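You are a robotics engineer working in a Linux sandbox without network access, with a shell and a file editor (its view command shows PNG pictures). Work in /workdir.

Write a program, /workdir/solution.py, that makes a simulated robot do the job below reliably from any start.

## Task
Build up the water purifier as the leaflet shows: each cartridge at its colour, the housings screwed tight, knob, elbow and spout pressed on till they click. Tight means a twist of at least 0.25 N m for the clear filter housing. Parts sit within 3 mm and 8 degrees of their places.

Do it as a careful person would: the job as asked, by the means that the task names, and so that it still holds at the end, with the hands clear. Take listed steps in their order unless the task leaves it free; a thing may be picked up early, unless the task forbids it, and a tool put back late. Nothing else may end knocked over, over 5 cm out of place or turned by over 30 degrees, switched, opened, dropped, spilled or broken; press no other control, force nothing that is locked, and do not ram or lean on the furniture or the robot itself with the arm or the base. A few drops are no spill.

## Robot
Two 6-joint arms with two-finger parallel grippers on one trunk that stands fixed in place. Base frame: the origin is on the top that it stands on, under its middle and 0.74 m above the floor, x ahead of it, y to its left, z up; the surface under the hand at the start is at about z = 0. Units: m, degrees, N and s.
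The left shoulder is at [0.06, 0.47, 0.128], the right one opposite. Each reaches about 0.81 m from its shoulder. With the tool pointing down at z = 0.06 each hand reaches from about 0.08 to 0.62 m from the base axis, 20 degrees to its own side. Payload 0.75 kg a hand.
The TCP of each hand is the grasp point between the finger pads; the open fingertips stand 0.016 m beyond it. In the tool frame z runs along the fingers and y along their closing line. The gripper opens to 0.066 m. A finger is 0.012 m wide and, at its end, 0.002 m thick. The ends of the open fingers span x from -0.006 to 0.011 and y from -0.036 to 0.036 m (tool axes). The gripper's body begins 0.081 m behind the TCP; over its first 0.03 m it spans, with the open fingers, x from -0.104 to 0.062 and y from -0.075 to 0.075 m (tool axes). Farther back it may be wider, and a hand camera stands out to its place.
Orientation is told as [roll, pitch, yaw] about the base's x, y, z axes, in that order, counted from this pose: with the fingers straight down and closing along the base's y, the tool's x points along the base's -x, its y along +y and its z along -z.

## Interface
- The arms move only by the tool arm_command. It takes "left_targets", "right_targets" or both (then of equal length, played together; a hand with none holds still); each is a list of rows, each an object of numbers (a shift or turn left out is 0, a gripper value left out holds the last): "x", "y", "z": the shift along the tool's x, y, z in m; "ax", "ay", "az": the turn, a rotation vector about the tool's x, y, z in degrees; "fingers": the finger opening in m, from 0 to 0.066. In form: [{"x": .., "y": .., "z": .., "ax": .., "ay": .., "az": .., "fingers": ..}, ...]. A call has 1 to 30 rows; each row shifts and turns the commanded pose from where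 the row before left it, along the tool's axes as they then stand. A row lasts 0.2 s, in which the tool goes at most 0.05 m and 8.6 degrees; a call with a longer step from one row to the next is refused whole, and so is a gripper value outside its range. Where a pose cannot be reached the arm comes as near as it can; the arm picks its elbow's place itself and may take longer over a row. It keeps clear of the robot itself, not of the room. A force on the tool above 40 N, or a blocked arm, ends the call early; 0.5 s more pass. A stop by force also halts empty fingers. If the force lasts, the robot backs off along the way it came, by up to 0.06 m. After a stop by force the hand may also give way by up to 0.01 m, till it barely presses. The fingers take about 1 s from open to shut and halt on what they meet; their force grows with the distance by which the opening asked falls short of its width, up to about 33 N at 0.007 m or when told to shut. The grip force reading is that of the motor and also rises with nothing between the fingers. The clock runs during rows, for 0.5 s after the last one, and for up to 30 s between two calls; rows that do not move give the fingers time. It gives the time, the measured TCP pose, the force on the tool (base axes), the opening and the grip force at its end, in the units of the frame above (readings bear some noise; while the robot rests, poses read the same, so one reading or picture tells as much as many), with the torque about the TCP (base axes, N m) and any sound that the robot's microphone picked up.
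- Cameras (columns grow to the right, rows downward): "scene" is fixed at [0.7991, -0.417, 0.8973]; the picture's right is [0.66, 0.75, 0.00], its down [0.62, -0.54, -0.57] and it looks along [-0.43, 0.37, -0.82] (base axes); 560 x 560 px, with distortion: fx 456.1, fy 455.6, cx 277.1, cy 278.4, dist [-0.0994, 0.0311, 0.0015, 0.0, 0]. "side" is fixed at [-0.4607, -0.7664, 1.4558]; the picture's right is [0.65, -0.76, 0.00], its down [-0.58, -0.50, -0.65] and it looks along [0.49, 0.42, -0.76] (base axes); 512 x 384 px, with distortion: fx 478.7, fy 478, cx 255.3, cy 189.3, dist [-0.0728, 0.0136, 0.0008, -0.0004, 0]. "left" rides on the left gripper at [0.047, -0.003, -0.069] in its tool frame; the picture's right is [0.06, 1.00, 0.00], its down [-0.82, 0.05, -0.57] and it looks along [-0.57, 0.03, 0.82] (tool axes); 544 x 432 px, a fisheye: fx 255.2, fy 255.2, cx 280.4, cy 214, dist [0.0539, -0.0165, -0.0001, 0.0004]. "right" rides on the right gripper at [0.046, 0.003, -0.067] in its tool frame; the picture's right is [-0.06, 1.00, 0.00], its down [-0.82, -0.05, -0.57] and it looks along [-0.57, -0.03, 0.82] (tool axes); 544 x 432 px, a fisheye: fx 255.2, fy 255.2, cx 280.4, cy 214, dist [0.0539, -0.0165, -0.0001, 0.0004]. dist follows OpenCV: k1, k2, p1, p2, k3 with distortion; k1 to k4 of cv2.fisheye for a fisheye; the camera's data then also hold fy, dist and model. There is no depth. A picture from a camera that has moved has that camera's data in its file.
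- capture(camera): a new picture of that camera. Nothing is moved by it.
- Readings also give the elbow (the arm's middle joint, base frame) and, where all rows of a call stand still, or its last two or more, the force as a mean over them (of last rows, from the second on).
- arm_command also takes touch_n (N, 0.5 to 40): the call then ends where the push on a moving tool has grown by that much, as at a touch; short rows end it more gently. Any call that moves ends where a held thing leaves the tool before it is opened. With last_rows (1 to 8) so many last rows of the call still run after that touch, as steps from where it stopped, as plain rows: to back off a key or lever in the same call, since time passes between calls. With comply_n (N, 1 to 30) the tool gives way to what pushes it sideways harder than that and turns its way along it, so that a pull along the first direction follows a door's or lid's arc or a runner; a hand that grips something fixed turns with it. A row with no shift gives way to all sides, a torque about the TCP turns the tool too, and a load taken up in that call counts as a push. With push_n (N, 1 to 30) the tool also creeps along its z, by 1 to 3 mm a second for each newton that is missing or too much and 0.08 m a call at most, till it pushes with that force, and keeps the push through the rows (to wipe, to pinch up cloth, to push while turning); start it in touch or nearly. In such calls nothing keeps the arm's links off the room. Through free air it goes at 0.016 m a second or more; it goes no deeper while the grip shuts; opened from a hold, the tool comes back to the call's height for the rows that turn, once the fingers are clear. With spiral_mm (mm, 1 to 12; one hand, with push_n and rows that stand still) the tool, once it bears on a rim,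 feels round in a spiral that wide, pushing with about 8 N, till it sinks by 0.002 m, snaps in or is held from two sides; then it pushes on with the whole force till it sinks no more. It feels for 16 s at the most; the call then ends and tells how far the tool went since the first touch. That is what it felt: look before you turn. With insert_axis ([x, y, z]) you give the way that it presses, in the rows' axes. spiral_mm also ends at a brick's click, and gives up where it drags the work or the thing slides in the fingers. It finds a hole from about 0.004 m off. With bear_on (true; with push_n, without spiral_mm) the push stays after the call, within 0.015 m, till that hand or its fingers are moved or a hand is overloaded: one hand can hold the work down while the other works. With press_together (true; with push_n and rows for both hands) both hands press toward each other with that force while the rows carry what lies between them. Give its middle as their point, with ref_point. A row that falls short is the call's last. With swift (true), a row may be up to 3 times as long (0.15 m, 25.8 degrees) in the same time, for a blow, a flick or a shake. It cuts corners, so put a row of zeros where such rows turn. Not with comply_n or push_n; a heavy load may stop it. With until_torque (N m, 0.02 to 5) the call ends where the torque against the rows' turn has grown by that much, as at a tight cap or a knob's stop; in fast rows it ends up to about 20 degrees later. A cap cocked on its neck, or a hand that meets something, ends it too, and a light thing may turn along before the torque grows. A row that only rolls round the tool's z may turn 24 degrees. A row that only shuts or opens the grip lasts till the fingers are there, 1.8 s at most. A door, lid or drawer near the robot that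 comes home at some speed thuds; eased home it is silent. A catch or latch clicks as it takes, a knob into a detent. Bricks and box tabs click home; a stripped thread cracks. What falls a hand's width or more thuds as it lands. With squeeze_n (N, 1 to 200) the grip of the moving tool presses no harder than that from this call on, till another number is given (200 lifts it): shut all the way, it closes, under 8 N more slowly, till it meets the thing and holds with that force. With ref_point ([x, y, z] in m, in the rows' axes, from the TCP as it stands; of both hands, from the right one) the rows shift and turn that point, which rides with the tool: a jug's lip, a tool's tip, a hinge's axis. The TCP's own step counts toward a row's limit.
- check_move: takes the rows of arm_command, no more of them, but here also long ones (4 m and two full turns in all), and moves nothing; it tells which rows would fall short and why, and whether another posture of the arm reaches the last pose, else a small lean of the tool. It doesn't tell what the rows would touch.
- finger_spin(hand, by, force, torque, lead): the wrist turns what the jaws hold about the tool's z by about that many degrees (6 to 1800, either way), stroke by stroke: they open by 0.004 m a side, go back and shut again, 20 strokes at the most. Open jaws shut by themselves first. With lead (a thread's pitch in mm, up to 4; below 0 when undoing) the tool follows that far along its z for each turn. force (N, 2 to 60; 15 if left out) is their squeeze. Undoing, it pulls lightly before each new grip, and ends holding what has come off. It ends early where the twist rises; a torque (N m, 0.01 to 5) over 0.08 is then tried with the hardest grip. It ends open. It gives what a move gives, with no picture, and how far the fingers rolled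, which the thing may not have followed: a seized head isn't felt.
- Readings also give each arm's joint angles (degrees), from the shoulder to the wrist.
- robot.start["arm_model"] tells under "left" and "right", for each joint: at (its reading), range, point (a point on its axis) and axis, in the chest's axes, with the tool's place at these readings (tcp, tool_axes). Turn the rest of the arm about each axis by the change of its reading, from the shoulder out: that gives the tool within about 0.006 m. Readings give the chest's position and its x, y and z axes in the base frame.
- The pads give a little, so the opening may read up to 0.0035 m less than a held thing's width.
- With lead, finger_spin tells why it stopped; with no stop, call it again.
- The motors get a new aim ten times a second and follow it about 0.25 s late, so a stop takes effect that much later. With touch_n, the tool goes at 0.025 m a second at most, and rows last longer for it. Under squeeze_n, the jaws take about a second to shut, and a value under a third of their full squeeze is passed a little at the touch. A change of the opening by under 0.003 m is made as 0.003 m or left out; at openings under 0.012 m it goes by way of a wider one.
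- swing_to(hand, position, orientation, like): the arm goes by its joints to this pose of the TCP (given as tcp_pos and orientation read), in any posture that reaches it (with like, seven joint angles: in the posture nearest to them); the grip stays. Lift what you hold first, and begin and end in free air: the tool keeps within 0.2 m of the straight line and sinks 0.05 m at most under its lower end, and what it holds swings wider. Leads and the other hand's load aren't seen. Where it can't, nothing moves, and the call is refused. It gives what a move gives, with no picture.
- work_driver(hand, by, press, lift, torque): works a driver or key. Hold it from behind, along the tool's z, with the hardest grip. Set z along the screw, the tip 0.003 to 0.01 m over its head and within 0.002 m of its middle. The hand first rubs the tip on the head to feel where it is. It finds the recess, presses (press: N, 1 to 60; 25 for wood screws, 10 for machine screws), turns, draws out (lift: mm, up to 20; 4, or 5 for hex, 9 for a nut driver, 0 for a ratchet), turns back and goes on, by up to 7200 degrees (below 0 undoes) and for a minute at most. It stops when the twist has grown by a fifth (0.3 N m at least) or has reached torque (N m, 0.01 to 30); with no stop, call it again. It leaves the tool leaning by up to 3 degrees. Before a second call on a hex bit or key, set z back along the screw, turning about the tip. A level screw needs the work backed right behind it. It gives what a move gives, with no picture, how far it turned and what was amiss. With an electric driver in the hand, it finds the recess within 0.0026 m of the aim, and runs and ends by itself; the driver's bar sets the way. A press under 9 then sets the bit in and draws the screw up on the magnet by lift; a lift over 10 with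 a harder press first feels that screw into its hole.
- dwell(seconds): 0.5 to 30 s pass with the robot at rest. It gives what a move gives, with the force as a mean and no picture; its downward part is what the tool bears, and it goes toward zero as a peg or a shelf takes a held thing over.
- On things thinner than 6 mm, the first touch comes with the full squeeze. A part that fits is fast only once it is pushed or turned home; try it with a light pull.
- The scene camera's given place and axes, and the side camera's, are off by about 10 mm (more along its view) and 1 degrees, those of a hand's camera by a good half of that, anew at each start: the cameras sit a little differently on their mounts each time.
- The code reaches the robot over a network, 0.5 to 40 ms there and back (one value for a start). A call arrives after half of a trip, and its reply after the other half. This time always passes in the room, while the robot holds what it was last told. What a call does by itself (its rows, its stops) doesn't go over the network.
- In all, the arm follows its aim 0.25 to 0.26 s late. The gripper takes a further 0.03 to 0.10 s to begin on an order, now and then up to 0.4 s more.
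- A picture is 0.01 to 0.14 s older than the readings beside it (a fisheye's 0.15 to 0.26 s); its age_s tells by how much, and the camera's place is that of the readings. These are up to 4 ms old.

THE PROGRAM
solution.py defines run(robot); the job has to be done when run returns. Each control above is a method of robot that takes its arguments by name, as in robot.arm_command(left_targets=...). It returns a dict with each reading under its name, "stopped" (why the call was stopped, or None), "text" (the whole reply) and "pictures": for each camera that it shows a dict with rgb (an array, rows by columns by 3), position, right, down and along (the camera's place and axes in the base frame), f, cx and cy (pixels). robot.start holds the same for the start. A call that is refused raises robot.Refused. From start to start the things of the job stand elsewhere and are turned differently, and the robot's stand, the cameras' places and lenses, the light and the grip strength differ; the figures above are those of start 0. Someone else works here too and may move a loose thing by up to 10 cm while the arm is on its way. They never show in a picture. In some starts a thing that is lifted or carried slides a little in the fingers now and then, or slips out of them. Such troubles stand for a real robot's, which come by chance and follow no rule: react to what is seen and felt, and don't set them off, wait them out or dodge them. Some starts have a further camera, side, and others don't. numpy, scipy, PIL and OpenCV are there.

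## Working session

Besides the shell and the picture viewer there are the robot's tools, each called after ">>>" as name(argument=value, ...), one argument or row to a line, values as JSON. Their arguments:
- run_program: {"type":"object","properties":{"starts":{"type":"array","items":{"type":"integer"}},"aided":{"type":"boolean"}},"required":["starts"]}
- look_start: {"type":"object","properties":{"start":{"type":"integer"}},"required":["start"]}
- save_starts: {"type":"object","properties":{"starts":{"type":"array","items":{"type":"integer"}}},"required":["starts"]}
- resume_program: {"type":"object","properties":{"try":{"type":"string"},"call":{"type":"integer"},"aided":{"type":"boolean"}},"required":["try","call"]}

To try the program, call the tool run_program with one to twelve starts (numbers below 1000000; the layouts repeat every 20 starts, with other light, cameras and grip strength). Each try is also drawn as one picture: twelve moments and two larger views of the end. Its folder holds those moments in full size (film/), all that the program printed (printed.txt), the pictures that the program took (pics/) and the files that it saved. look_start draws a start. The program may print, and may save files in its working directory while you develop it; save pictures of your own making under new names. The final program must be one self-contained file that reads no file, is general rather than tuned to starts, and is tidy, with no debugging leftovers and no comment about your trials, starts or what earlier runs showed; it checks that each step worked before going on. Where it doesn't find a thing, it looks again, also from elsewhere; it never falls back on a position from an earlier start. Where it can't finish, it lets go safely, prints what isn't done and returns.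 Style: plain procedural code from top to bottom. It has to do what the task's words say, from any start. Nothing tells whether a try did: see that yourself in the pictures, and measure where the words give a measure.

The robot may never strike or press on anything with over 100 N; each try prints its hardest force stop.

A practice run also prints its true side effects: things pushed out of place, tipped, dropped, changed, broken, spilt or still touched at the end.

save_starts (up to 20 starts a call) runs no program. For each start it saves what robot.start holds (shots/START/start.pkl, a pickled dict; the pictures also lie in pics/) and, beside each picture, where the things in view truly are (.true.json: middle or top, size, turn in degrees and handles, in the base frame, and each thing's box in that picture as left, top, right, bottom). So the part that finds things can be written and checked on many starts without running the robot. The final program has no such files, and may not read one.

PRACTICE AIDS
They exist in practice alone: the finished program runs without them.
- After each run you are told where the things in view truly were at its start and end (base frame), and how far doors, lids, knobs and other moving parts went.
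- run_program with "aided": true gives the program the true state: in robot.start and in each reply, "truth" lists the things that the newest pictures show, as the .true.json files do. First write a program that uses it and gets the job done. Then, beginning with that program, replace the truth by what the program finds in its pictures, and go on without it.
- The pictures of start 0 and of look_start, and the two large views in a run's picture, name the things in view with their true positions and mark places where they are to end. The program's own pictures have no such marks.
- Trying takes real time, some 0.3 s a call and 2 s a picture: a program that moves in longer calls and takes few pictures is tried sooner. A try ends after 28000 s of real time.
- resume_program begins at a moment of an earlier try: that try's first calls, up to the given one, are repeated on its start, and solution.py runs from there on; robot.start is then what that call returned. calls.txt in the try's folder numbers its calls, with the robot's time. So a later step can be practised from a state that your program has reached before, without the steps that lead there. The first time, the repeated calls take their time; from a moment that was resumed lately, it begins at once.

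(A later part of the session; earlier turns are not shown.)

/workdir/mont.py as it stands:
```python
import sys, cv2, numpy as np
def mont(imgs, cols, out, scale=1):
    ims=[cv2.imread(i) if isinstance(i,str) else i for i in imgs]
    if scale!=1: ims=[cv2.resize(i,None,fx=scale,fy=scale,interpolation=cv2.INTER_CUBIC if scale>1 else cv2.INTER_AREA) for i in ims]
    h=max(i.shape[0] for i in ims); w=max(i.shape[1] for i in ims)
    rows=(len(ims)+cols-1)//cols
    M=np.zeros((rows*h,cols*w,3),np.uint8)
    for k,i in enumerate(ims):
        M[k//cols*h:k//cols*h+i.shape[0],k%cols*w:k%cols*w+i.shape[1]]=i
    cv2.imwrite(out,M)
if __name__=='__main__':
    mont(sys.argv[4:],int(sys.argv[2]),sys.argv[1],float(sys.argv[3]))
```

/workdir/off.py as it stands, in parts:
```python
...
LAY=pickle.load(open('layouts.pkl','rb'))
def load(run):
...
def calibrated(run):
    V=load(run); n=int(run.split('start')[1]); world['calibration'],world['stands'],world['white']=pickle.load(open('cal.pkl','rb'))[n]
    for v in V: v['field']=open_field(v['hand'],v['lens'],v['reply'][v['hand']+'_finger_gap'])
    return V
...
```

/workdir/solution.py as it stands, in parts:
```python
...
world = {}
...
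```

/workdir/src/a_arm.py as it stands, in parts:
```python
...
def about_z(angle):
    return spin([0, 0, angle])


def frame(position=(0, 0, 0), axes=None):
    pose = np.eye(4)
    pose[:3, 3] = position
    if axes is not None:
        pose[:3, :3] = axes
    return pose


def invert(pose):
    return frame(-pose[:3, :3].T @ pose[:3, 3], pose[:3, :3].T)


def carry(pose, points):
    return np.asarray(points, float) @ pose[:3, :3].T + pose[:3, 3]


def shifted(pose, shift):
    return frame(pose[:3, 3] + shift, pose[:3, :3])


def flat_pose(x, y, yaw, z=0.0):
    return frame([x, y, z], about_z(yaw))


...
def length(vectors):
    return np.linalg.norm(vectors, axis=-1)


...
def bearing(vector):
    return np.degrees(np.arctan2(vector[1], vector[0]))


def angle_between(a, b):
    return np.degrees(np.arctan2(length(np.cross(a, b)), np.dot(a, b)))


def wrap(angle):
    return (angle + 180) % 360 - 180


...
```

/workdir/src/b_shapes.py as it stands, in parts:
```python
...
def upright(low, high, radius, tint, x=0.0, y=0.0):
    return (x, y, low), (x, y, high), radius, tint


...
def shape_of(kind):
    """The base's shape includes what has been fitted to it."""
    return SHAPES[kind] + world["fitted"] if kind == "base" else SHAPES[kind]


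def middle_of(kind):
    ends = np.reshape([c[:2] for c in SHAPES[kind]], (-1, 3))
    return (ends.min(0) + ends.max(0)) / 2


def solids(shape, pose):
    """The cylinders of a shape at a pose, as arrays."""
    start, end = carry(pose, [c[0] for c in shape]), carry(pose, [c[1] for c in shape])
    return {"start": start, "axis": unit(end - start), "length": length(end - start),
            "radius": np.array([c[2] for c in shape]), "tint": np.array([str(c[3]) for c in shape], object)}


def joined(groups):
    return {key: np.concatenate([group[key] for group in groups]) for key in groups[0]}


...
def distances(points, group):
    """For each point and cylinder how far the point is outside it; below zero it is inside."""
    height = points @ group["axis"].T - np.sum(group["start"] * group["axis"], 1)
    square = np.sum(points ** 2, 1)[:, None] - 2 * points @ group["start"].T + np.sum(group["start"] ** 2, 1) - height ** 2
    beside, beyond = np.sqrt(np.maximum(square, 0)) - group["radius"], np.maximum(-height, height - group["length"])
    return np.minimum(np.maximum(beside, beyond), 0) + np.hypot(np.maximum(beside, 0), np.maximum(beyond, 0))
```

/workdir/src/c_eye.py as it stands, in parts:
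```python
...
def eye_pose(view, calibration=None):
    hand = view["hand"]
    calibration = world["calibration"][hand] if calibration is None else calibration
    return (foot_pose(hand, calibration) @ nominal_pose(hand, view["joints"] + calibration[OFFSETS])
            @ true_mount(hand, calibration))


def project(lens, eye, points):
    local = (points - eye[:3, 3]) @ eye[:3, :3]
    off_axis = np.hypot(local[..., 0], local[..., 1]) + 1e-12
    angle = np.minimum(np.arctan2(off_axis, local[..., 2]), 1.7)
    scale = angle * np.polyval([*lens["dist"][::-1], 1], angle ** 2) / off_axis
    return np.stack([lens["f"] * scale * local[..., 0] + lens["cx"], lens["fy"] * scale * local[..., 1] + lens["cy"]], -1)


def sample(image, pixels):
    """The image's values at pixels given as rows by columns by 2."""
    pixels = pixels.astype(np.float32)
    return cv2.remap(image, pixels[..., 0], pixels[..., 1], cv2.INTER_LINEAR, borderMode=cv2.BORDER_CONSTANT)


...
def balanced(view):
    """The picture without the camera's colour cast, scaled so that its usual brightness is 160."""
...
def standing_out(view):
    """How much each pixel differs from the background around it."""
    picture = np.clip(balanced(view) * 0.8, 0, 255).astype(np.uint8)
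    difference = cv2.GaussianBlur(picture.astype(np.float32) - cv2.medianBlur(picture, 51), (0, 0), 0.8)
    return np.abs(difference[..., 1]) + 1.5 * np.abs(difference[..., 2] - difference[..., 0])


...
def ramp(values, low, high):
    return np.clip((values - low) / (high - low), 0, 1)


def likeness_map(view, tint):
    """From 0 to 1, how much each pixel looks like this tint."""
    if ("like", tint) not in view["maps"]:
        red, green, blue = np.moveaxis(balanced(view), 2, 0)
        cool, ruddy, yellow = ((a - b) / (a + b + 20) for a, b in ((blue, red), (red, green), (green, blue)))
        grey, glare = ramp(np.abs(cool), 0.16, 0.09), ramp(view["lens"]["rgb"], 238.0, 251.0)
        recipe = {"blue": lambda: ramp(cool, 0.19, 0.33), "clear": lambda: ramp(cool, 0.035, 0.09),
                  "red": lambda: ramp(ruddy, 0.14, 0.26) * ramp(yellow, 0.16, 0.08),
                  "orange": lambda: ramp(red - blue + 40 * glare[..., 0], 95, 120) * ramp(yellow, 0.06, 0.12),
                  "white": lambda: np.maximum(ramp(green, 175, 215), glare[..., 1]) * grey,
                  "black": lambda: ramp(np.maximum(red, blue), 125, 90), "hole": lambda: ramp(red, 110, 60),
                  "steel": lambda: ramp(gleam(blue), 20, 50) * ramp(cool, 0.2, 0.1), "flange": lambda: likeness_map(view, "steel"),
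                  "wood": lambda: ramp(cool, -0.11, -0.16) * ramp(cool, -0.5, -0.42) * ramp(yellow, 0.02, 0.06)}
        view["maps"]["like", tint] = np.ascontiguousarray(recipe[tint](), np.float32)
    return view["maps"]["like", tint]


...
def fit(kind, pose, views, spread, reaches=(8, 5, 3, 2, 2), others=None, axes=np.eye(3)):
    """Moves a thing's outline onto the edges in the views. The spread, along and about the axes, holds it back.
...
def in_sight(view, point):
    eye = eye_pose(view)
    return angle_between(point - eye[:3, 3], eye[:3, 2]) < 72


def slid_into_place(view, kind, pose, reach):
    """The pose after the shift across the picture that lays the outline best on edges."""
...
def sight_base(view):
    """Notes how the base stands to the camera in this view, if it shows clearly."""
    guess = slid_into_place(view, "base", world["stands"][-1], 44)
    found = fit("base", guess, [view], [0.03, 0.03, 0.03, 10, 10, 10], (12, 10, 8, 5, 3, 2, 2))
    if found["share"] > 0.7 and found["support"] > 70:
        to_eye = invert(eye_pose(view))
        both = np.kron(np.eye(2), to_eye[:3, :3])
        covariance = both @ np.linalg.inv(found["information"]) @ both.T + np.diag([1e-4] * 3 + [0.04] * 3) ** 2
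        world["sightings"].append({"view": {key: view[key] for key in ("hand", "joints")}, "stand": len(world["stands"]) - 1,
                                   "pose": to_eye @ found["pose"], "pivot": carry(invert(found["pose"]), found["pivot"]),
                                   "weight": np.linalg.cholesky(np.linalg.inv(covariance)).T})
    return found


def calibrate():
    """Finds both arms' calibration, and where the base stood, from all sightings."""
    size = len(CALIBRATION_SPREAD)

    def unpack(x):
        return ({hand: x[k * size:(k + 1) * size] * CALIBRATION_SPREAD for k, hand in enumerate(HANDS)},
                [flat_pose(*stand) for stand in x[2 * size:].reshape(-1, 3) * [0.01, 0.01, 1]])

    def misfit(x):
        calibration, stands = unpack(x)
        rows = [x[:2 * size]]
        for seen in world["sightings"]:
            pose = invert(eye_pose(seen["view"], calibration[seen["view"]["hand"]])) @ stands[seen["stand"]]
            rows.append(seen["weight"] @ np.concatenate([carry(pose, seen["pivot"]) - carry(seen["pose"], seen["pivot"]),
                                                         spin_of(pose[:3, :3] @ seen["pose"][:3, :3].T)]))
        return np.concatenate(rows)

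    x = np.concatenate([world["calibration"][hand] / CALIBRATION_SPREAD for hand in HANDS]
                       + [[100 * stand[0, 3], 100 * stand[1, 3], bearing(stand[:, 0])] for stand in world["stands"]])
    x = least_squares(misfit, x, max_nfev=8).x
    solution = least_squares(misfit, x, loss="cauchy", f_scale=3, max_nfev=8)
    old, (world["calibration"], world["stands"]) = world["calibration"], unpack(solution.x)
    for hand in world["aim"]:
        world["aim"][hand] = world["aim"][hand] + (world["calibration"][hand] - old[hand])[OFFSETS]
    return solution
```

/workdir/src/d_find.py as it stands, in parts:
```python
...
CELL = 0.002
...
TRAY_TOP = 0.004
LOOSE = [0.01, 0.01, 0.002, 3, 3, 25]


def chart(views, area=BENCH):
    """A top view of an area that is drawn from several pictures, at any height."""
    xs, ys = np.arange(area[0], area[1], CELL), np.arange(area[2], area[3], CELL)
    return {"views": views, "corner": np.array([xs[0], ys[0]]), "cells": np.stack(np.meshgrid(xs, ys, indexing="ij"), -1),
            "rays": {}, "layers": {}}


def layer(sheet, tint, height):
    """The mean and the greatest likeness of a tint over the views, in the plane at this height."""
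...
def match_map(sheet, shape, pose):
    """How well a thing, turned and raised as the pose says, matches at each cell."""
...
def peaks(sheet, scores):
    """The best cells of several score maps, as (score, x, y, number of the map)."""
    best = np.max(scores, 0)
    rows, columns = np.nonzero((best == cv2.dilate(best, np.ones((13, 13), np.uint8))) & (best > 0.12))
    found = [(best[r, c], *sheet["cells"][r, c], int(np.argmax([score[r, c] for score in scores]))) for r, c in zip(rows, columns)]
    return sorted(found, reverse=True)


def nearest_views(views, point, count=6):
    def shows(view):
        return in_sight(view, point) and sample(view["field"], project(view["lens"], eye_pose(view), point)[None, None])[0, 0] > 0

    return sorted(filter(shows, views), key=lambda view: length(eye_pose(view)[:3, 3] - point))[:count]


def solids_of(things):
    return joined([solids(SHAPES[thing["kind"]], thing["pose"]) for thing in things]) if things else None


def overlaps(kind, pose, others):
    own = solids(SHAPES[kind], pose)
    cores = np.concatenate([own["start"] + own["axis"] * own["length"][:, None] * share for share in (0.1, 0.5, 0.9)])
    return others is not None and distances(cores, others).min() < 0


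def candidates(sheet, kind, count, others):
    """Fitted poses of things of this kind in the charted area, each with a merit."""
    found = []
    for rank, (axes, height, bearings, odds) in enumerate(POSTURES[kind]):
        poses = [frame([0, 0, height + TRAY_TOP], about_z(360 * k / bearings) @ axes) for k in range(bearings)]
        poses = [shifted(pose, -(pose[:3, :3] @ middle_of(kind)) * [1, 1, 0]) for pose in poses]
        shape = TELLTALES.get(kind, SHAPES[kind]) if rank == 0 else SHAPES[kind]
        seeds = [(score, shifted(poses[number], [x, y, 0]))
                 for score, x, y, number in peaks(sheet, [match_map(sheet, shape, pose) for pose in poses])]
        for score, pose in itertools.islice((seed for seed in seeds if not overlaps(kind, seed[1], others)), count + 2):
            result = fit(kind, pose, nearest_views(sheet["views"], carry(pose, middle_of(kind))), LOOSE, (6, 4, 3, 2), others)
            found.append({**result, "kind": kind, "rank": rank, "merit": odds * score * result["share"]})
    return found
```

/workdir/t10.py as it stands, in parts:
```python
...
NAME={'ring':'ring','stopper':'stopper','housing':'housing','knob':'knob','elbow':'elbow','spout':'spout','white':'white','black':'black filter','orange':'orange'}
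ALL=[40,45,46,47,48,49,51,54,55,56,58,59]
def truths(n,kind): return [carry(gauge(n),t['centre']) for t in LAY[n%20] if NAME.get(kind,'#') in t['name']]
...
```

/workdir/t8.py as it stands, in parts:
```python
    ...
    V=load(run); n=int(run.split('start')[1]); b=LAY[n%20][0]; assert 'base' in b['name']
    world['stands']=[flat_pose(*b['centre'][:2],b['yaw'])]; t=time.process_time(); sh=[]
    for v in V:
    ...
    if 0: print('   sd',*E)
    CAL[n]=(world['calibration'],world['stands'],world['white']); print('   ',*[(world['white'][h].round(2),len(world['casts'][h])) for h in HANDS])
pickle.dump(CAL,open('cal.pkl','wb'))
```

View /workdir/v/l1.png

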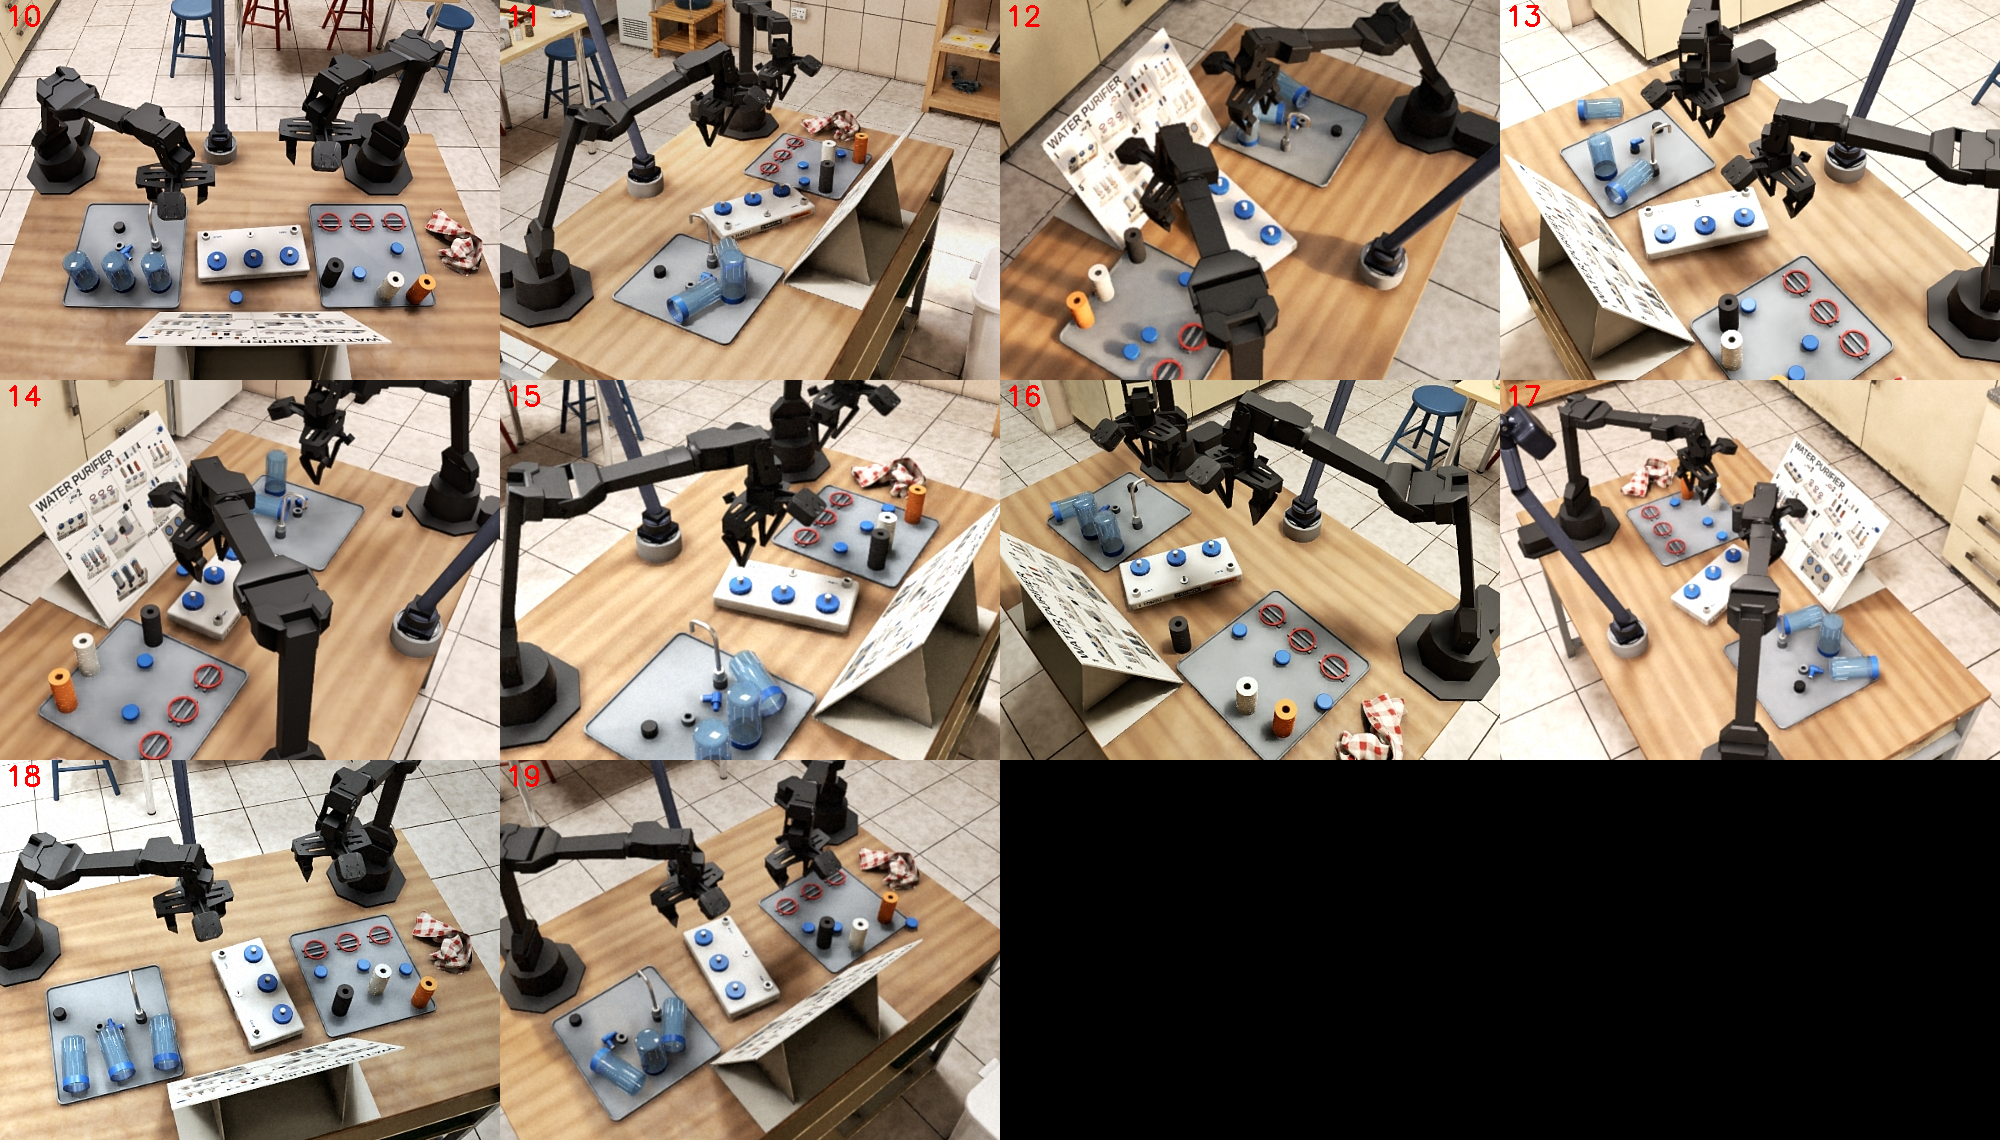

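```bash
cd /workdir && for r in 014 015 016 017; do echo "== $r"; sed -n '/^def run/,$p' runs/${r}_start3/solution.py; done | cut -c1-260; tail -25 runs/017_start3/out.txt | cut -c1-250; tail -5 runs/017_start3/calls.txt | cut -c1-200
```

```text
== 014
def run(robot):
    init(robot,3)
    for h in HANDS: sync(h)
    park('right'); h='left'
    for k,(tilt,pull) in enumerate(((10,.001),(10,.003),(0,0))):
        c=C('ring',k); R=ori(-90); p=np.r_[c[:2],.026]-R[:,1]*.026
        pick(h,p,R,0.,open=.014); show(h,'ring shut',('ring',k)); cap(h,'ringshut')
        line(h,p+[0,0,.07]); show(h,'lift',('ring',k)); v=held(h,'ring',k); cap(h,'ringheld')
        if np.linalg.norm(v)>.04: grip(h,.014); continue
        b=onbase(.088*(k-1),.028,.0435); R0_=down(h,b); y=R0_[:,1]; R=R0_@rv2R([tilt,0,0])
        swing(h,b+[0,0,.05]-R@v,R); sync(h,b+[0,0,.05]-R@v,R); v=held(h,'ring',k)
        z=.002+.0005-.026*np.sin(np.radians(tilt))*.8+(.016-v[2]-.002)
        a=b+y*(.003 if tilt else 0)
        line(h,a+[0,0,.009]-R@v,R); settle(h,a+[0,0,.009]-R@v,R); show(h,'over',('ring',k)); say('boss',b*1000); cap(h,'ringover')
        line(h,a+[0,0,z]-R@v,R,.004); show(h,'down',('ring',k))
        if tilt: line(h,b-y*pull+[0,0,z]-R@v,R,.002); show(h,'pulled',('ring',k))
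        cap(h,'ringdown')
        grip(h,.012); show(h,'open',('ring',k)); line(h,pose(h)[0]+[0,0,.05]); show(h,'left it',('ring',k)); cap(h,'done')
    save()
== 015
def run(robot):
    init(robot,3)
    for h in HANDS: sync(h)
    h='left'
    for k,(name,off,mode) in enumerate((('white',.0015,0),('black filter',.003,0),('orange',.003,1))):
        line(h,np.r_[pose(h)[0][:2],.19])
        c=C(name); R=down(h,c); p=np.r_[c[:2],.08]+R[:,1]*.0025
        pick(h,p,R,0.,up=.09); show(h,'shut',name); cap(h,'shut')
        line(h,p+[0,0,.12]); show(h,'lift',name); v=held(h,name); cap(h,'held')
        b=onbase(.088*(k-1),.028,.0435+.0425); R=down(h,b)
        swing(h,b+[0,0,.11]-R@v,R); sync(h,b+[0,0,.04]-R@v,R); v=held(h,name); a=b+R[:,0]*off
        line(h,a+[0,0,.017]-R@v,R); settle(h,a+[0,0,.017]-R@v,R); show(h,'over',name); say('boss',b*1000); cap(h,'over')
        if mode==0:
            line(h,a+[0,0,.008]-R@v,R,.002); show(h,'down',name)
            line(h,a+[0,0,-.002]-R@v,R,.003); show(h,'down',name)
        else:
            cmd(h,[{}]*2,push_n=10,spiral_mm=5); show(h,'spiral',name)
        cap(h,'down')
        grip(h,.066); show(h,'open',name); line(h,pose(h)[0]+[0,0,.05]); show(h,'left it',name); cap(h,'done')
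    for k,(off,mode) in enumerate(((.0015,0),(.003,0),(.003,1))):
        name=('stopper',k); line(h,np.r_[pose(h)[0][:2],.19])
        c=C(*name); R=down(h,c); p=np.r_[c[:2],.028]+R[:,1]*.0025
        pick(h,p,R,0.,up=.14,open=.05); show(h,'shut',name); cap(h,'shut')
        line(h,p+[0,0,.15]); show(h,'lift',name); v=held(h,*name); cap(h,'held')
        b=onbase(.088*(k-1),.028,.1285+.009); R=down(h,b)
        swing(h,b+[0,0,.03]-R@v,R); sync(h,b+[0,0,.02]-R@v,R); v=held(h,*name); a=b+R[:,0]*off
        line(h,a+[0,0,.003]-R@v,R); settle(h,a+[0,0,.003]-R@v,R); show(h,'over',name); say('top',b*1000); cap(h,'over')
        if mode==0:
            line(h,a+[0,0,-.005]-R@v,R,.002); show(h,'down',name)
            line(h,a+[0,0,-.013]-R@v,R,.003); show(h,'down',name)
            cmd(h,[{}]*10,push_n=15); show(h,'push',name)
        else:
            cmd(h,[{}]*2,push_n=15,spiral_mm=5); show(h,'spiral',name)
        cap(h,'down')
        grip(h,.05); show(h,'open',name); line(h,pose(h)[0]+[0,0,.04]); show(h,'left it',name); cap(h,'done')
    save()
== 016
def run(robot):
    init(robot,3)
    for h in HANDS: sync(h)
    line('left',pose('left')[0]+[0,.05,.03]); park('left'); h='right'
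    for k in (0,1):
        name=('housing',k); c=C(*name); R=down(h,c,0,30); p=np.r_[c[:2],.092]
        swing(h,p-R[:,2]*.07+[0,0,.08],R); sync(h,p-R[:,2]*.07,R); cap(h,'pre'); line(h,p-R[:,2]*.04,R); settle(h,p-R[:,2]*.04,R,.001,2); line(h,p,R,.008); settle(h,p,R,.001,2); grip(h,0.)
        show(h,'shut',name); cap(h,'shut')
        line(h,p+[0,0,.17]); show(h,'lift',name); v=held(h,*name); cap(h,'held')
        b=onbase(.088*(k-1),.028,.057); R=down(h,b,0,30)
        swing(h,b+[0,0,.165]-R@v,R); sync(h,b+[0,0,.15]-R@v,R); v=held(h,*name); settle(h,b+[0,0,.15]-R@v,R,.001,2); cap(h,'over')
        line(h,b+[0,0,.05]-R@v,R,.012); settle(h,b+[0,0,.05]-R@v,R); show(h,'over',name); say('boss',b*1000); cap(h,'over')
        for z in (.044,.04,.036,.03): line(h,b+[0,0,z]-R@v,R,.003); show(h,f'down {z}',name)
        cap(h,'down'); grip(h,.066); show(h,'open',name); line(h,pose(h)[0]-R[:,2]*.06+[0,0,.03]); show(h,'left it',name); cap(h,'done')
        c=C(*name); p=np.r_[c[:2],c[2]+.057-.012]; R=down(h,p)
        line(h,p+[0,0,.04],R); sync(h,p+[0,0,.035],R); settle(h,p+[0,0,.035],R,.001,2); line(h,p,R,.008); settle(h,p,R,.001,2); show(h,'round',name); cap(h,'round')
        for i in range(4):
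            S['last']=robot.finger_spin(hand=h,by=180 if k==0 else 720,force=20,torque=.4,**({'lead':2} if k else {})); show(h,'spin',name)
            if S['last']['stopped']: break
        say(S['last']['text'][-700:])
        sync(h); grip(h,.066); line(h,pose(h)[0]+[0,0,.05]); cap(h,'done'); show(h,'end',name,'base')
    save()
== 017
def run(robot):
    init(robot,3)
    for h in HANDS: sync(h)
    h='right'
    for k in (1,0):
        name=('housing',k)
        for i in range(5):
            c=C(*name); p=np.r_[c[:2],c[2]+.057-.010]; R=down(h,p,150)
            if i==0:
                rollto(h,-150); swing(h,p+[0,0,.04],R); sync(h,p+[0,0,.035],R); settle(h,p+[0,0,.035],R,.001,2); line(h,p,R,.008)
            else: rollto(h,-150); sync(h,p,R)
            settle(h,p,R,.001,2); grip(h,0.,squeeze_n=15); show(h,'shut',name)
            line(h,pose(h)[0]-[0,0,.003]); done=False
            for j in range(5):
                r=rollto(h,AIM[h][5]+60,rate=6,dz=.0006,until_torque=.35); show(h,f'q6 {qtrue(h)[5]:.1f}',name)
                if r['stopped']: done=True; break
            if done:
                for j in range(4): rollto(h,AIM[h][5]+1.5); show(h,f'more {AIM[h][5]:.1f} {qtrue(h)[5]:.1f}',name)
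            jmove({h:qtrue(h)}); grip(h,.066)
            if done: break
        line(h,pose(h)[0]+[0,0,.05]); cap(h,'done'); show(h,'end',name,'base')
    save()
r q6 149.0 [144.5  13.1 142.3] F [-0.5, -3.2, 8.6] T [0.24, -0.21, 0.05] g 0.0556 13.0 t 554.9  | ('housing', 0) [141.  15.  97.] y-126.0 t0 [0.04, 0.154]
  settle [2.7, 1.3, 0.9]
r shut [144.   14.1 144. ] F [0.0, -5.5, 0.6] T [0.06, 0.08, 0.01] g 0.0552 13.1 t 564.0  | ('housing', 0) [141.  14.  97.] y-123.0 t0 [0.04, 0.154]
r q6 -90.5 [143.7  14.1 143. ] F [1.4, 7.2, 10.6] T [-0.36, 0.09, 0.04] g 0.0552 12.8 t 567.4  | ('housing', 0) [141.  14.  96.] y178.0 t0 [0.039, 0.153]
r q6 -30.7 [144.   14.4 142.3] F [-0.6, -4.9, 5.0] T [-0.04, -0.02, 0.08] g 0.0552 12.7 t 570.2  | ('housing', 0) [141.  14.  96.] y118.0 t0 [0.039, 0.153]
r q6 29.3 [144.2  14.5 141.4] F [1.9, 5.1, 9.8] T [-0.11, -0.12, 0.08] g 0.0552 12.4 t 573.0  | ('housing', 0) [141.  15.  95.] y58.0 t0 [0.038, 0.152]
r q6 89.3 [144.1  14.3 140.8] F [-1.1, -10.4, 3.5] T [-0.19, -0.06, 0.07] g 0.0546 15.3 t 575.8  | ('housing', 0) [141.  14.  95.] y-1.0 t0 [0.038, 0.152]
r q6 149.4 [144.3  14.1 140.3] F [0.1, -4.1, 7.3] T [-0.02, -0.07, 0.07] g 0.0546 15.9 t 578.5  | ('housing', 0) [141.  14.  94.] y-61.0 t0 [0.037, 0.151]
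  settle [3.1, 1.6, 0.8]
r shut [144.1  14.  141.6] F [-0.5, -9.1, -0.3] T [0.17, 0.06, -0.1] g 0.0547 13.0 t 587.5  | ('housing', 0) [141.  14.  94.] y-60.0 t0 [0.037, 0.151]
r q6 -90.9 [143.9  14.4 140.9] F [1.7, 7.4, 13.8] T [-0.47, -0.05, 0.07] g 0.0547 12.5 t 591.0  | ('housing', 0) [141.  15.  94.] y-119.0 t0 [0.037, 0.151]
r q6 -30.4 [144.   14.6 140.4] F [1.5, 7.3, 10.9] T [-0.4, 0.24, 0.05] g 0.0547 12.8 t 593.7  | ('housing', 0) [141.  14.  93.] y-179.0 t0 [0.036, 0.15]
r q6 29.2 [144.3  14.4 139.5] F [-1.7, -6.3, 5.1] T [0.09, -0.2, 0.01] g 0.0547 12.8 t 596.4  | ('housing', 0) [141.  14.  93.] y122.0 t0 [0.036, 0.15]
r q6 89.0 [144.2  14.3 138.7] F [-0.6, -2.9, 6.8] T [-0.24, -0.09, 0.08] g 0.0547 12.6 t 599.1  | ('housing', 0) [141.  14.  92.] y62.0 t0 [0.035, 0.149]
r q6 149.1 [144.3  14.2 138. ] F [1.1, 5.4, 11.1] T [-0.25, -0.04, 0.04] g 0.0547 12.1 t 601.9  | ('housing', 0) [141.  15.  92.] y2.0 t0 [0.035, 0.149]
  settle [2.7, 1.7, 1.4]
r shut [145.9  16.3 140.1] F [-1.4, -10.4, 0.0] T [0.31, 0.02, 0.06] g 0.0545 12.4 t 611.0  | ('housing', 0) [141.  15.  92.] y4.0 t0 [0.035, 0.149]
r q6 -91.3 [147.2  13.8 139.5] F [1.5, -2.7, 9.5] T [0.22, -0.2, 0.15] g 0.0544 15.9 t 614.5  | ('housing', 0) [141.  15.  92.] y-55.0 t0 [0.035, 0.149]
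r q6 -31.2 [152.2  11.1 141.6] F [2.4, -2.6, 15.3] T [-0.2, 0.39, 0.16] g 0.036 10.8 t 619.2  | ('housing', 0) [140.  31.  94.] y-61.0 t6 [0.034, 0.155]
r q6 -17.8 [147.6  11.9 140.1] F [0.8, -3.4, 3.0] T [0.37, -0.04, 0.06] g 0.0167 12.1 t 621.2 {'stopped': 'stopped in row 3 (right hand): the held thing left the tool; the commanded pose is now the measured one', 'stopped in row 3 (right hand)': 'the
r more -16.3 -18.2 [148.1  11.8 140.1] F [0.0, -2.2, 2.5] T [0.09, -0.13, 0.35] g 0.0159 13.8 t 622.0  | ('housing', 0) [140.  38.  96.] y-60.0 t10 [0.033, 0.158]
r more -14.5 -14.5 [145.7   8.7 140.2] F [-1.9, -11.0, -1.4] T [0.33, 0.06, 0.0] g 0.0 25.2 t 623.6 {'stopped': 'stopped in row 1 (right hand): the held thing left the tool; the commanded pose is now the measured one', 'stopped in row 1 (right hand)'
r more -13.0 -13.5 [145.5   8.7 140.2] F [-0.9, -2.1, 1.0] T [0.34, -0.14, 0.03] g 0.0 25.7 t 624.4  | ('housing', 0) [140.  38.  96.] y-61.0 t10 [0.033, 0.158]
r more -11.5 -11.9 [145.3   8.8 140.2] F [-1.1, -6.2, -2.0] T [0.3, -0.06, 0.01] g 0.0 26.1 t 625.3  | ('housing', 0) [140.  38.  96.] y-61.0 t10 [0.033, 0.158]
r end [163.6   8.  202.3] F [-3.5, -12.0, -6.8] T [0.28, 0.06, 0.03] g 0.0658 0.1 t 628.7  | ('housing', 0) [139.  34.  91.] y-65.0 t0 [0.034, 0.148] | base [225.   2.  29.] y-3.0 t0 [0.0, 0.058]
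444 625.3 s arm_command
445 626.1 s arm_command
446 627.6 s arm_command
447 628.7 s arm_command
448 628.8 s capture
```

```bash
cd /workdir && sed -n '/^def run/,$p' runs/018_start3/solution.py | cut -c1-260; grep -n -E "more|stopped|end" runs/018_start3/out.txt | cut -c1-230 | head -30; head -12 runs/016_start3/out.txt | cut -c1-220
```

```text
def run(robot):
    s=3 if robot.start['truth'][0]['yaw']==43 or any(t['yaw']==43 for t in robot.start['truth']) else 15
    init(robot,s)
    for h in HANDS: sync(h)
    N={'left':('orange',0),'right':('housing',1)}
    for h in HANDS: park(h)
    for h in HANDS:
        c=C(*N[h]); R=down(h,c); p=np.r_[c[:2],.075 if h=='left' else .1]
        pick(h,p,R,0.,up=.08); line(h,p+[0,0,.15]); show(h,'lift',N[h]); park(h)
    rng=np.random.default_rng(1); D=[]
    for i in range(70):
        G={}
        for h in HANDS:
            sg=1 if h=='left' else -1
            while True:
                az=rng.uniform(5,80) if (i%2==0)==(h=='left') else rng.uniform(5,45); r=rng.uniform(.25,.56)
                p=SH[h]*[1,1,0]+[r*np.cos(np.radians(az)),-sg*r*np.sin(np.radians(az)),rng.uniform(.265,.33)]
                if p[0]>.42: continue
                R=down(h,p,rng.uniform(-100,100),rng.uniform(0,45))
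                try: G[h]=ik(h,p,R)
                except AssertionError: continue
                if abs(G[h][4])<118 and G[h][2]>25: break
        swings({h:fk(h,G[h]) for h in HANDS}); S['last']=robot.dwell(seconds=.5)
        for h in HANDS:
            t=T(*N[h]); D.append(np.r_[h=='right',ik(h,*rpose(h)),t['centre'],t['yaw'],t['tilt'],S['last'][h+'_contact_force'],AIM[h]-qtrue(h)])
    np.save('d.npy',D)
  settle [1.2, 1.1, 0.8]
  settle [2.7, 3.2, 2.9]
r shut [ 479.5 -237.    91.3] F [-0.6, 0.2, 5.4] T [0.05, -0.06, -0.01] g 0.0553 32.8 t 284.4  | ('housing', 0) [ 480. -237.   61.] y-90.0 t0 [0.004, 0.118]
r lift [ 480.3 -237.5  258.3] F [-5.8, -4.8, -7.4] T [0.07, -0.23, -0.04] g 0.0553 33.1 t 286.7  | ('housing', 0) [ 480. -237.  228.] y-90.0 t0 [0.171, 0.285]
held [15.   0.5 26.3]
held [11.4  4.  31.5]
  settle [7.4, 1.8, 1.6]
  settle [1.5, 1.0, 1.0, 1.0, 0.8, 1.2]
r over [143.    9.4 139.5] F [-1.1, -1.9, -4.0] T [-0.18, -0.05, 0.0] g 0.0553 32.7 t 297.8  | ('housing', 0) [141.  16. 106.] y-39.0 t0 [0.049, 0.164]
boss [141.07642131  15.91178745  57.        ]
r down 0.044 [143.1   9.3 133.7] F [-1.5, -1.7, 8.8] T [-0.14, 0.05, 0.06] g 0.0554 33.3 t 298.8  | ('housing', 0) [141.  16. 101.] y-39.0 t0 [0.043, 0.158]
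r down 0.04 [143.1   9.5 133.6] F [-0.4, -4.7, 14.1] T [-0.41, -0.07, 0.05] g 0.0553 33.1 t 299.7  | ('housing', 0) [141.  16. 101.] y-39.0 t0 [0.043, 0.158]
```

```bash
cd /workdir && grep -n -E "more|stopped" runs/017_start3/out.txt | cut -c1-200 | head -6; sed -n '/^def run/,$p' runs/019_start3/solution.py | cut -c1-240 | head -14
```

```text
28:r q6 43.6 [232.1  18.9 137. ] F [1.2, 7.0, 4.7] T [-0.34, 0.12, -0.42] g 0.0547 14.9 t 525.3 {'stopped': 'stopped in row 5 (right hand): the torque grew by the amount asked; the commanded pose is n
29:r more 45.1 43.5 [232.1  18.9 137. ] F [0.2, 4.8, 1.4] T [-0.36, -0.03, -0.18] g 0.0546 15.3 t 526.0  | ('housing', 1) [229.  18.  91.] y169.0 t0 [0.034, 0.148]
30:r more 46.6 43.5 [232.1  18.9 137. ] F [1.8, 4.4, 2.8] T [-0.41, 0.0, 0.06] g 0.0546 15.0 t 526.8  | ('housing', 1) [229.  18.  91.] y169.0 t0 [0.034, 0.148]
31:r more 48.1 43.5 [232.1  18.9 137. ] F [4.3, 10.1, 5.5] T [-0.5, 0.08, 0.35] g 0.0546 14.6 t 527.5  | ('housing', 1) [229.  18.  91.] y169.0 t0 [0.034, 0.148]
32:r more 49.6 43.6 [232.1  18.9 137. ] F [5.1, 10.4, 6.6] T [-0.3, 0.11, 0.52] g 0.0546 15.1 t 528.2  | ('housing', 1) [229.  18.  91.] y169.0 t0 [0.034, 0.148]
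60:r q6 -17.8 [147.6  11.9 140.1] F [0.8, -3.4, 3.0] T [0.37, -0.04, 0.06] g 0.0167 12.1 t 621.2 {'stopped': 'stopped in row 3 (right hand): the held thing left the tool; the commanded pose is now the
def run(robot):
    init(robot,3); h='right'
    sync(h); grip(h,.066,squeeze_n=200); line(h,pose(h)[0]+[0,-.05,.03]); 
    for x in (-.11,0,.11):
        t=onbase(x,-.044,.04); views(h,t,.15,[ori(90,15),ori(90,50)],'port')
    line(h,pose(h)[0]+[0,-.05,.1])
    name='knob'; c=C(name); R=down(h,c,0,20); p=np.r_[c[:2],.024]
    swing(h,p+[0,0,.17],R); pick(h,p,R,0.,open=.05); show(h,'shut',name); cap(h,'shut'); line(h,p+[0,0,.12]); v=held(h,name); cap(h,'held')
    b=onbase(0,-.044,0); R=ori(90,20); p=b-R@v
    swing(h,p+[0,0,.13],R); sync(h,p+[0,0,.085],R); settle(h,p+[0,0,.07],R); cap(h,'over'); say('goal',b*1000)
    press(h,name,p,R,.066,.02); cap(h,'down')
    jmove({h:qtrue(h)}); grip(h,.05); line(h,pose(h)[0]+[0,-.03,.08]); show(h,'left it',name); cap(h,'done')
    name='elbow'; c=C(name)+[.012,0,0]; R=ori(0,20); p=np.r_[c[:2],.042]
    line(h,pose(h)[0]+[0,0,.06]); swing(h,p+[-.1,0,.15],R); views(h,c,.14,[ori(0,0),ori(0,45),ori(-40,45)],'elbow'); R=ori(0,20)
```

```bash
cd /workdir && python3 - <<'E'
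s=open('src/c_eye.py').read()
s=s.replace('''                  "wood": lambda: ramp(cool''','''                  "plain": lambda: ramp(standing_out(view), 30, 14),
                  "wood": lambda: ramp(cool''')
s=s.replace('''slid_into_place(view, "base", world["stands"][-1], 44)''','''slid_into_place(view, "base", world["base"], 44)''')
s=s.replace('''    old, (world["calibration"], world["stands"]) = world["calibration"], unpack(solution.x)
''','''    old, (world["calibration"], world["stands"]) = world["calibration"], unpack(solution.x)
    world["base"] = world["stands"][-1]
''')
open('src/c_eye.py','w').write(s)
s=open('off.py').read()
s=s.replace("    for v in V: v['field']=open_field","    world['base']=world['stands'][0]\n    for v in V: v['field']=open_field")
open('off.py','w').write(s)
s=open('t8.py').read()
s=s.replace("t=time.process_time(); sh=[]","world['base']=world['stands'][0]; t=time.process_time(); sh=[]").replace(",len(world['casts'][h])","")
open('t8.py','w').write(s)

s=open('src/d_find.py').read()
s=s[:s.index('def solids_of')]
s+='''def solids_of(things):
    return joined([solids(shape_of(thing["kind"]), thing["pose"]) for thing in things]) if things else None


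def all_but(thing):
    """The solids of the base and of the other things that are known."""
    return solids_of([{"kind": "base", "pose": world["base"]}] + [other for other in world["things"] if other is not thing])


def centre_of(thing):
    return carry(thing["pose"], middle_of(thing["kind"]))


def overlaps(kind, pose, others):
    own = solids(SHAPES[kind], pose)
    cores = np.concatenate([own["start"] + own["axis"] * own["length"][:, None] * share for share in (0.1, 0.5, 0.9)])
    return others is not None and distances(cores, others).min() < 0


def floor_under(point):
    """The height of what a loose thing would lie on here."""
    return SLAB[2] if np.all(np.abs(carry(invert(world["base"]), point)[:2]) < SLAB[:2]) else TRAY_TOP


def candidates(sheet, kind, count, others, floor=TRAY_TOP):
    """Fitted poses of things of this kind that lie on this floor in the charted area, each with a merit."""
    def possible(seed):
        centre = carry(seed[1], middle_of(kind))
        return floor_under(centre) == floor and leaflet_distance(centre[None])[0] > 0 and not overlaps(kind, seed[1], others)

    found = []
    for rank, (axes, height, bearings, odds) in enumerate(POSTURES[kind]):
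        poses = [frame([0, 0, height + floor], about_z(360 * k / bearings) @ axes) for k in range(bearings)]
        poses = [shifted(pose, -(pose[:3, :3] @ middle_of(kind)) * [1, 1, 0]) for pose in poses]
        shape = TELLTALES.get(kind, SHAPES[kind]) if rank == 0 else SHAPES[kind]
        seeds = [(score, shifted(poses[number], [x, y, 0]))
                 for score, x, y, number in peaks(sheet, [match_map(sheet, shape, pose) for pose in poses])]
        for score, pose in itertools.islice(filter(possible, seeds), count + 2):
            result = fit(kind, pose, nearest_views(sheet["views"], carry(pose, middle_of(kind))), LOOSE, (6, 4, 3, 2), others)
            doubts = sum(length(result["pivot"] - place) < 0.025 for name, place in world["decoys"] if name == kind)
            found.append({**result, "kind": kind, "rank": rank, "merit": odds * score * result["share"] * 0.4 ** doubts})
    return found


def area_around(point, half):
    return point[0] - half, point[0] + half, point[1] - half, point[1] + half


def search(views):
    """Lists the loose things that are still wanted, the most telling kinds first."""
    world["sheet"], world["things"] = chart(views), []
    on_base = chart(views, area_around(world["base"][:3, 3], 0.16))
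    for kinds in (("housing",), CARTRIDGES, ("ring",), ("stopper", "elbow"), ("spout",), ("knob", "holder")):
        wanted, others = {kind: world["wanted"][kind] for kind in kinds}, all_but(None)
        found = [thing for kind in kinds if wanted[kind] for thing in candidates(world["sheet"], kind, wanted[kind], others)]
        found += [{**thing, "merit": 0.7 * thing["merit"]} for kind in kinds if wanted[kind] and world["begun"] == kind
                  for thing in candidates(on_base, kind, 0, others, SLAB[2])]
        for thing in sorted(found, key=lambda thing: -thing["merit"]):
            if wanted[thing["kind"]] and thing["merit"] > 0.05 and not overlaps(thing["kind"], thing["pose"], all_but(None)):
                wanted[thing["kind"]] -= 1
                world["things"].append(thing)


def find_base(views):
    """The base's pose from the picture that shows it best, or None."""
    found, turns = [], [flat_pose(0, 0, yaw) for yaw in range(0, 180, 6)]
    for view, (shape, row) in itertools.product(views, BASE_MARKS):
        sheet = chart([view], (0.08, 0.6, -0.3, 0.3))
        for _, x, y, number in peaks(sheet, [match_map(sheet, shape, turn) for turn in turns])[:1]:
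            for flip in (0, 180):
                pose = shifted(turns[number], [x, y, 0]) @ flat_pose(0, 0, flip) @ frame([0, -row, 0])
                found.append(fit("base", pose, [view], [0.03, 0.03, 0.03, 10, 10, 10], (10, 8, 5, 3, 2)))
    found = [result for result in found if result["share"] > 0.7 and result["support"] > 60]
    return levelled(max(found, key=lambda result: result["support"] * result["share"] ** 4)["pose"]) if found else None


def levelled(pose):
    return flat_pose(pose[0, 3], pose[1, 3], bearing(pose[:, 0]))


def find_leaflet(views):
    """The middle of the leaflet's front foot: a wide patch beyond the work that has bare table before and beside it."""
    sheet = chart(views, (0.4, 0.72, -0.5, 0.5))
    x, y = np.abs(np.mgrid[-40:41, -125:126] * CELL) * np.stack([np.sign(np.arange(-40, 41))[:, None], np.ones((81, 1))])
    parts = [(x > 0) & (y < LEAFLET_HALF), (x < 0) & (x > -0.011) & (y < 0.12), (x > 0.02) & (y > LEAFLET_HALF)]
    kernel = sum(weight * part / part.sum() for weight, part in zip((-2, 0.7, 1.3), parts))
    score = cv2.filter2D(layer(sheet, "wood", 0)[0], -1, kernel.astype(np.float32))[:-45]
    return sheet["cells"][np.unravel_index(np.argmax(score), score.shape)]


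def leaflet_distance(points):
    foot, middle = world["leaflet"]
    before, beside = foot + LEAFLET_LEAN * points[:, 2] - points[:, 0], np.abs(points[:, 1] - middle) - LEAFLET_HALF
    return np.minimum(np.maximum(before, beside), 0) + np.hypot(np.maximum(before, 0), np.maximum(beside, 0))


def read_labels(views):
    """The cartridges' colours in the order of the bosses, from the labels on the base's front, or None."""
    patch = np.mgrid[-0.025:0.0251:0.001, 0:1, 0.013:0.0211:0.001].reshape(3, 1, -1).T.reshape(1, -1, 3)
    colours = []
    for x, _ in BOSSES:
        points, seen = carry(world["base"], patch + [x, -SLAB[1], 0]), []
        for view in views:
            pixels = project(view["lens"], eye_pose(view), points)
            facing = angle_between(eye_pose(view)[:3, 3] - points[0].mean(0), -world["base"][:3, 1]) < 66
            if facing and in_sight(view, points[0, 0]) and sample(view["field"], pixels).min() > 0.99:
                seen.append(np.median(sample(balanced(view), pixels)[0], 0))
        if not seen:
            return None
        colours.append(np.median(seen, 0))
    red, green, blue = np.transpose(colours)
    orange, black, white = np.argmax((red - blue) / (red + blue + 20)), np.argmin(red), np.argmax(blue)
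    names = {orange: "orange", black: "black", white: "white"}
    return [names[number] for number in range(3)] if len(names) == 3 else None
'''
s=s.replace('''LOOSE = [0.01, 0.01, 0.002, 3, 3, 25]
''','''LOOSE = [0.01, 0.01, 0.002, 3, 3, 25]
LEAFLET_HALF, LEAFLET_LEAN = 0.21, 0.27

# Rows of marks by which the base is found, and how far behind its middle they lie.
BASE_MARKS = [([upright(SLAB[2], BOSS_TOP, 0.0233, "blue", x) for x, _ in BOSSES], BOSSES[0][1]),
              ([upright(SLAB[2], PORT_TOP, 0.006, "hole", x) for x, _ in (INLET, OUTLET)], INLET[1])]
''')
open('src/d_find.py','w').write(s)
E
cat > t14.py <<'E'
from off import *
from t10 import NAME,ALL,truths
for n in (ALL if sys.argv[1]=='all' else map(int,sys.argv[1].split(','))):
    V=load(f'runs/021_start{n}'); S=[v for v in V if v['tag']=='survey']; b=LAY[n%20][0]; t=time.process_time()
    B=find_base(S); line=f"{n} base {(B[:2,3]-b['centre'][:2])*1000} {wrap(bearing(B[:,0])-b['yaw']):.0f} {time.process_time()-t:.0f}s"
    V=calibrated(f'runs/021_start{n}'); S=[v for v in V if v['tag']=='survey']
    world['leaflet']=find_leaflet(S); line+=f" leaf {world['leaflet']} {read_labels(V)}"
    world.update(decoys=[],begun=None,wanted=dict(ring=3,stopper=3,housing=3,white=1,black=1,orange=1,knob=1,elbow=1,spout=1,holder=1)); t=time.process_time()
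    search(S)
    for c in world['things']:
        d=min([length(c['pivot']-p)*1000 for p in truths(n,c['kind'])] or [0])
        if d>6 or c['merit']<.15: line+=f" {c['kind']}{c['rank']}:{c['merit']*100:.0f}!{d:.0f}"
    print(line,len(world['things']),f'{time.process_time()-t:.0f}s',flush=True)
    pickle.dump({k:world[k] for k in('things','leaflet','base','calibration','mount','wanted')},open(f'tmp/w{n}.pkl','wb'))
E
(python3 t14.py 40,45,46,47,48,49 > tmp/o1 2>&1 & python3 t14.py 51,54,55,56,58,59 > tmp/o2 2>&1; wait); cat tmp/o1 tmp/o2
```

```text
40 base [-1.036  7.054] -1 7s leaf [0.558 0.034] ['white', 'black', 'orange'] holder0:13!0 16 13s
45 base [-6.535 -4.046] -5 7s leaf [ 0.558 -0.072] ['white', 'black', 'orange'] holder0:13!0 16 13s
46 base [-6.426 -0.192] -1 7s leaf [0.506 0.032] None 16 13s
47 base [9.739 5.383] -3 7s leaf [ 0.506 -0.074] ['white', 'black', 'orange'] 16 14s
48 base [-10.504 -17.196] -2 7s leaf [0.554 0.082] ['white', 'black', 'orange'] 16 14s
49 base [-16.083   8.049] 0 7s leaf [ 0.558 -0.014] ['white', 'black', 'orange'] holder0:15!0 15 14s
51 base [29.385 -6.129] -4 7s leaf [0.502 0.03 ] None 16 14s
54 base [ 1.425 28.433] 4 7s leaf [0.558 0.078] ['white', 'black', 'orange'] spout0:12!769 knob0:19!692 16 13s
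55 base [0.261 3.521] -1 7s leaf [ 0.502 -0.022] ['white', 'black', 'orange'] 16 13s
56 base [ 11.406 -36.961] -4 6s leaf [ 0.514 -0.068] ['white', 'black', 'orange'] holder0:15!0 16 14s
58 base [-1.054  7.343] 1 7s leaf [0.504 0.024] ['white', 'black', 'orange'] housing1:23!12 16 14s
59 base [10.269  6.992] -0 7s leaf [ 0.502 -0.072] ['white', 'black', 'orange'] holder0:13!0 16 14s
```

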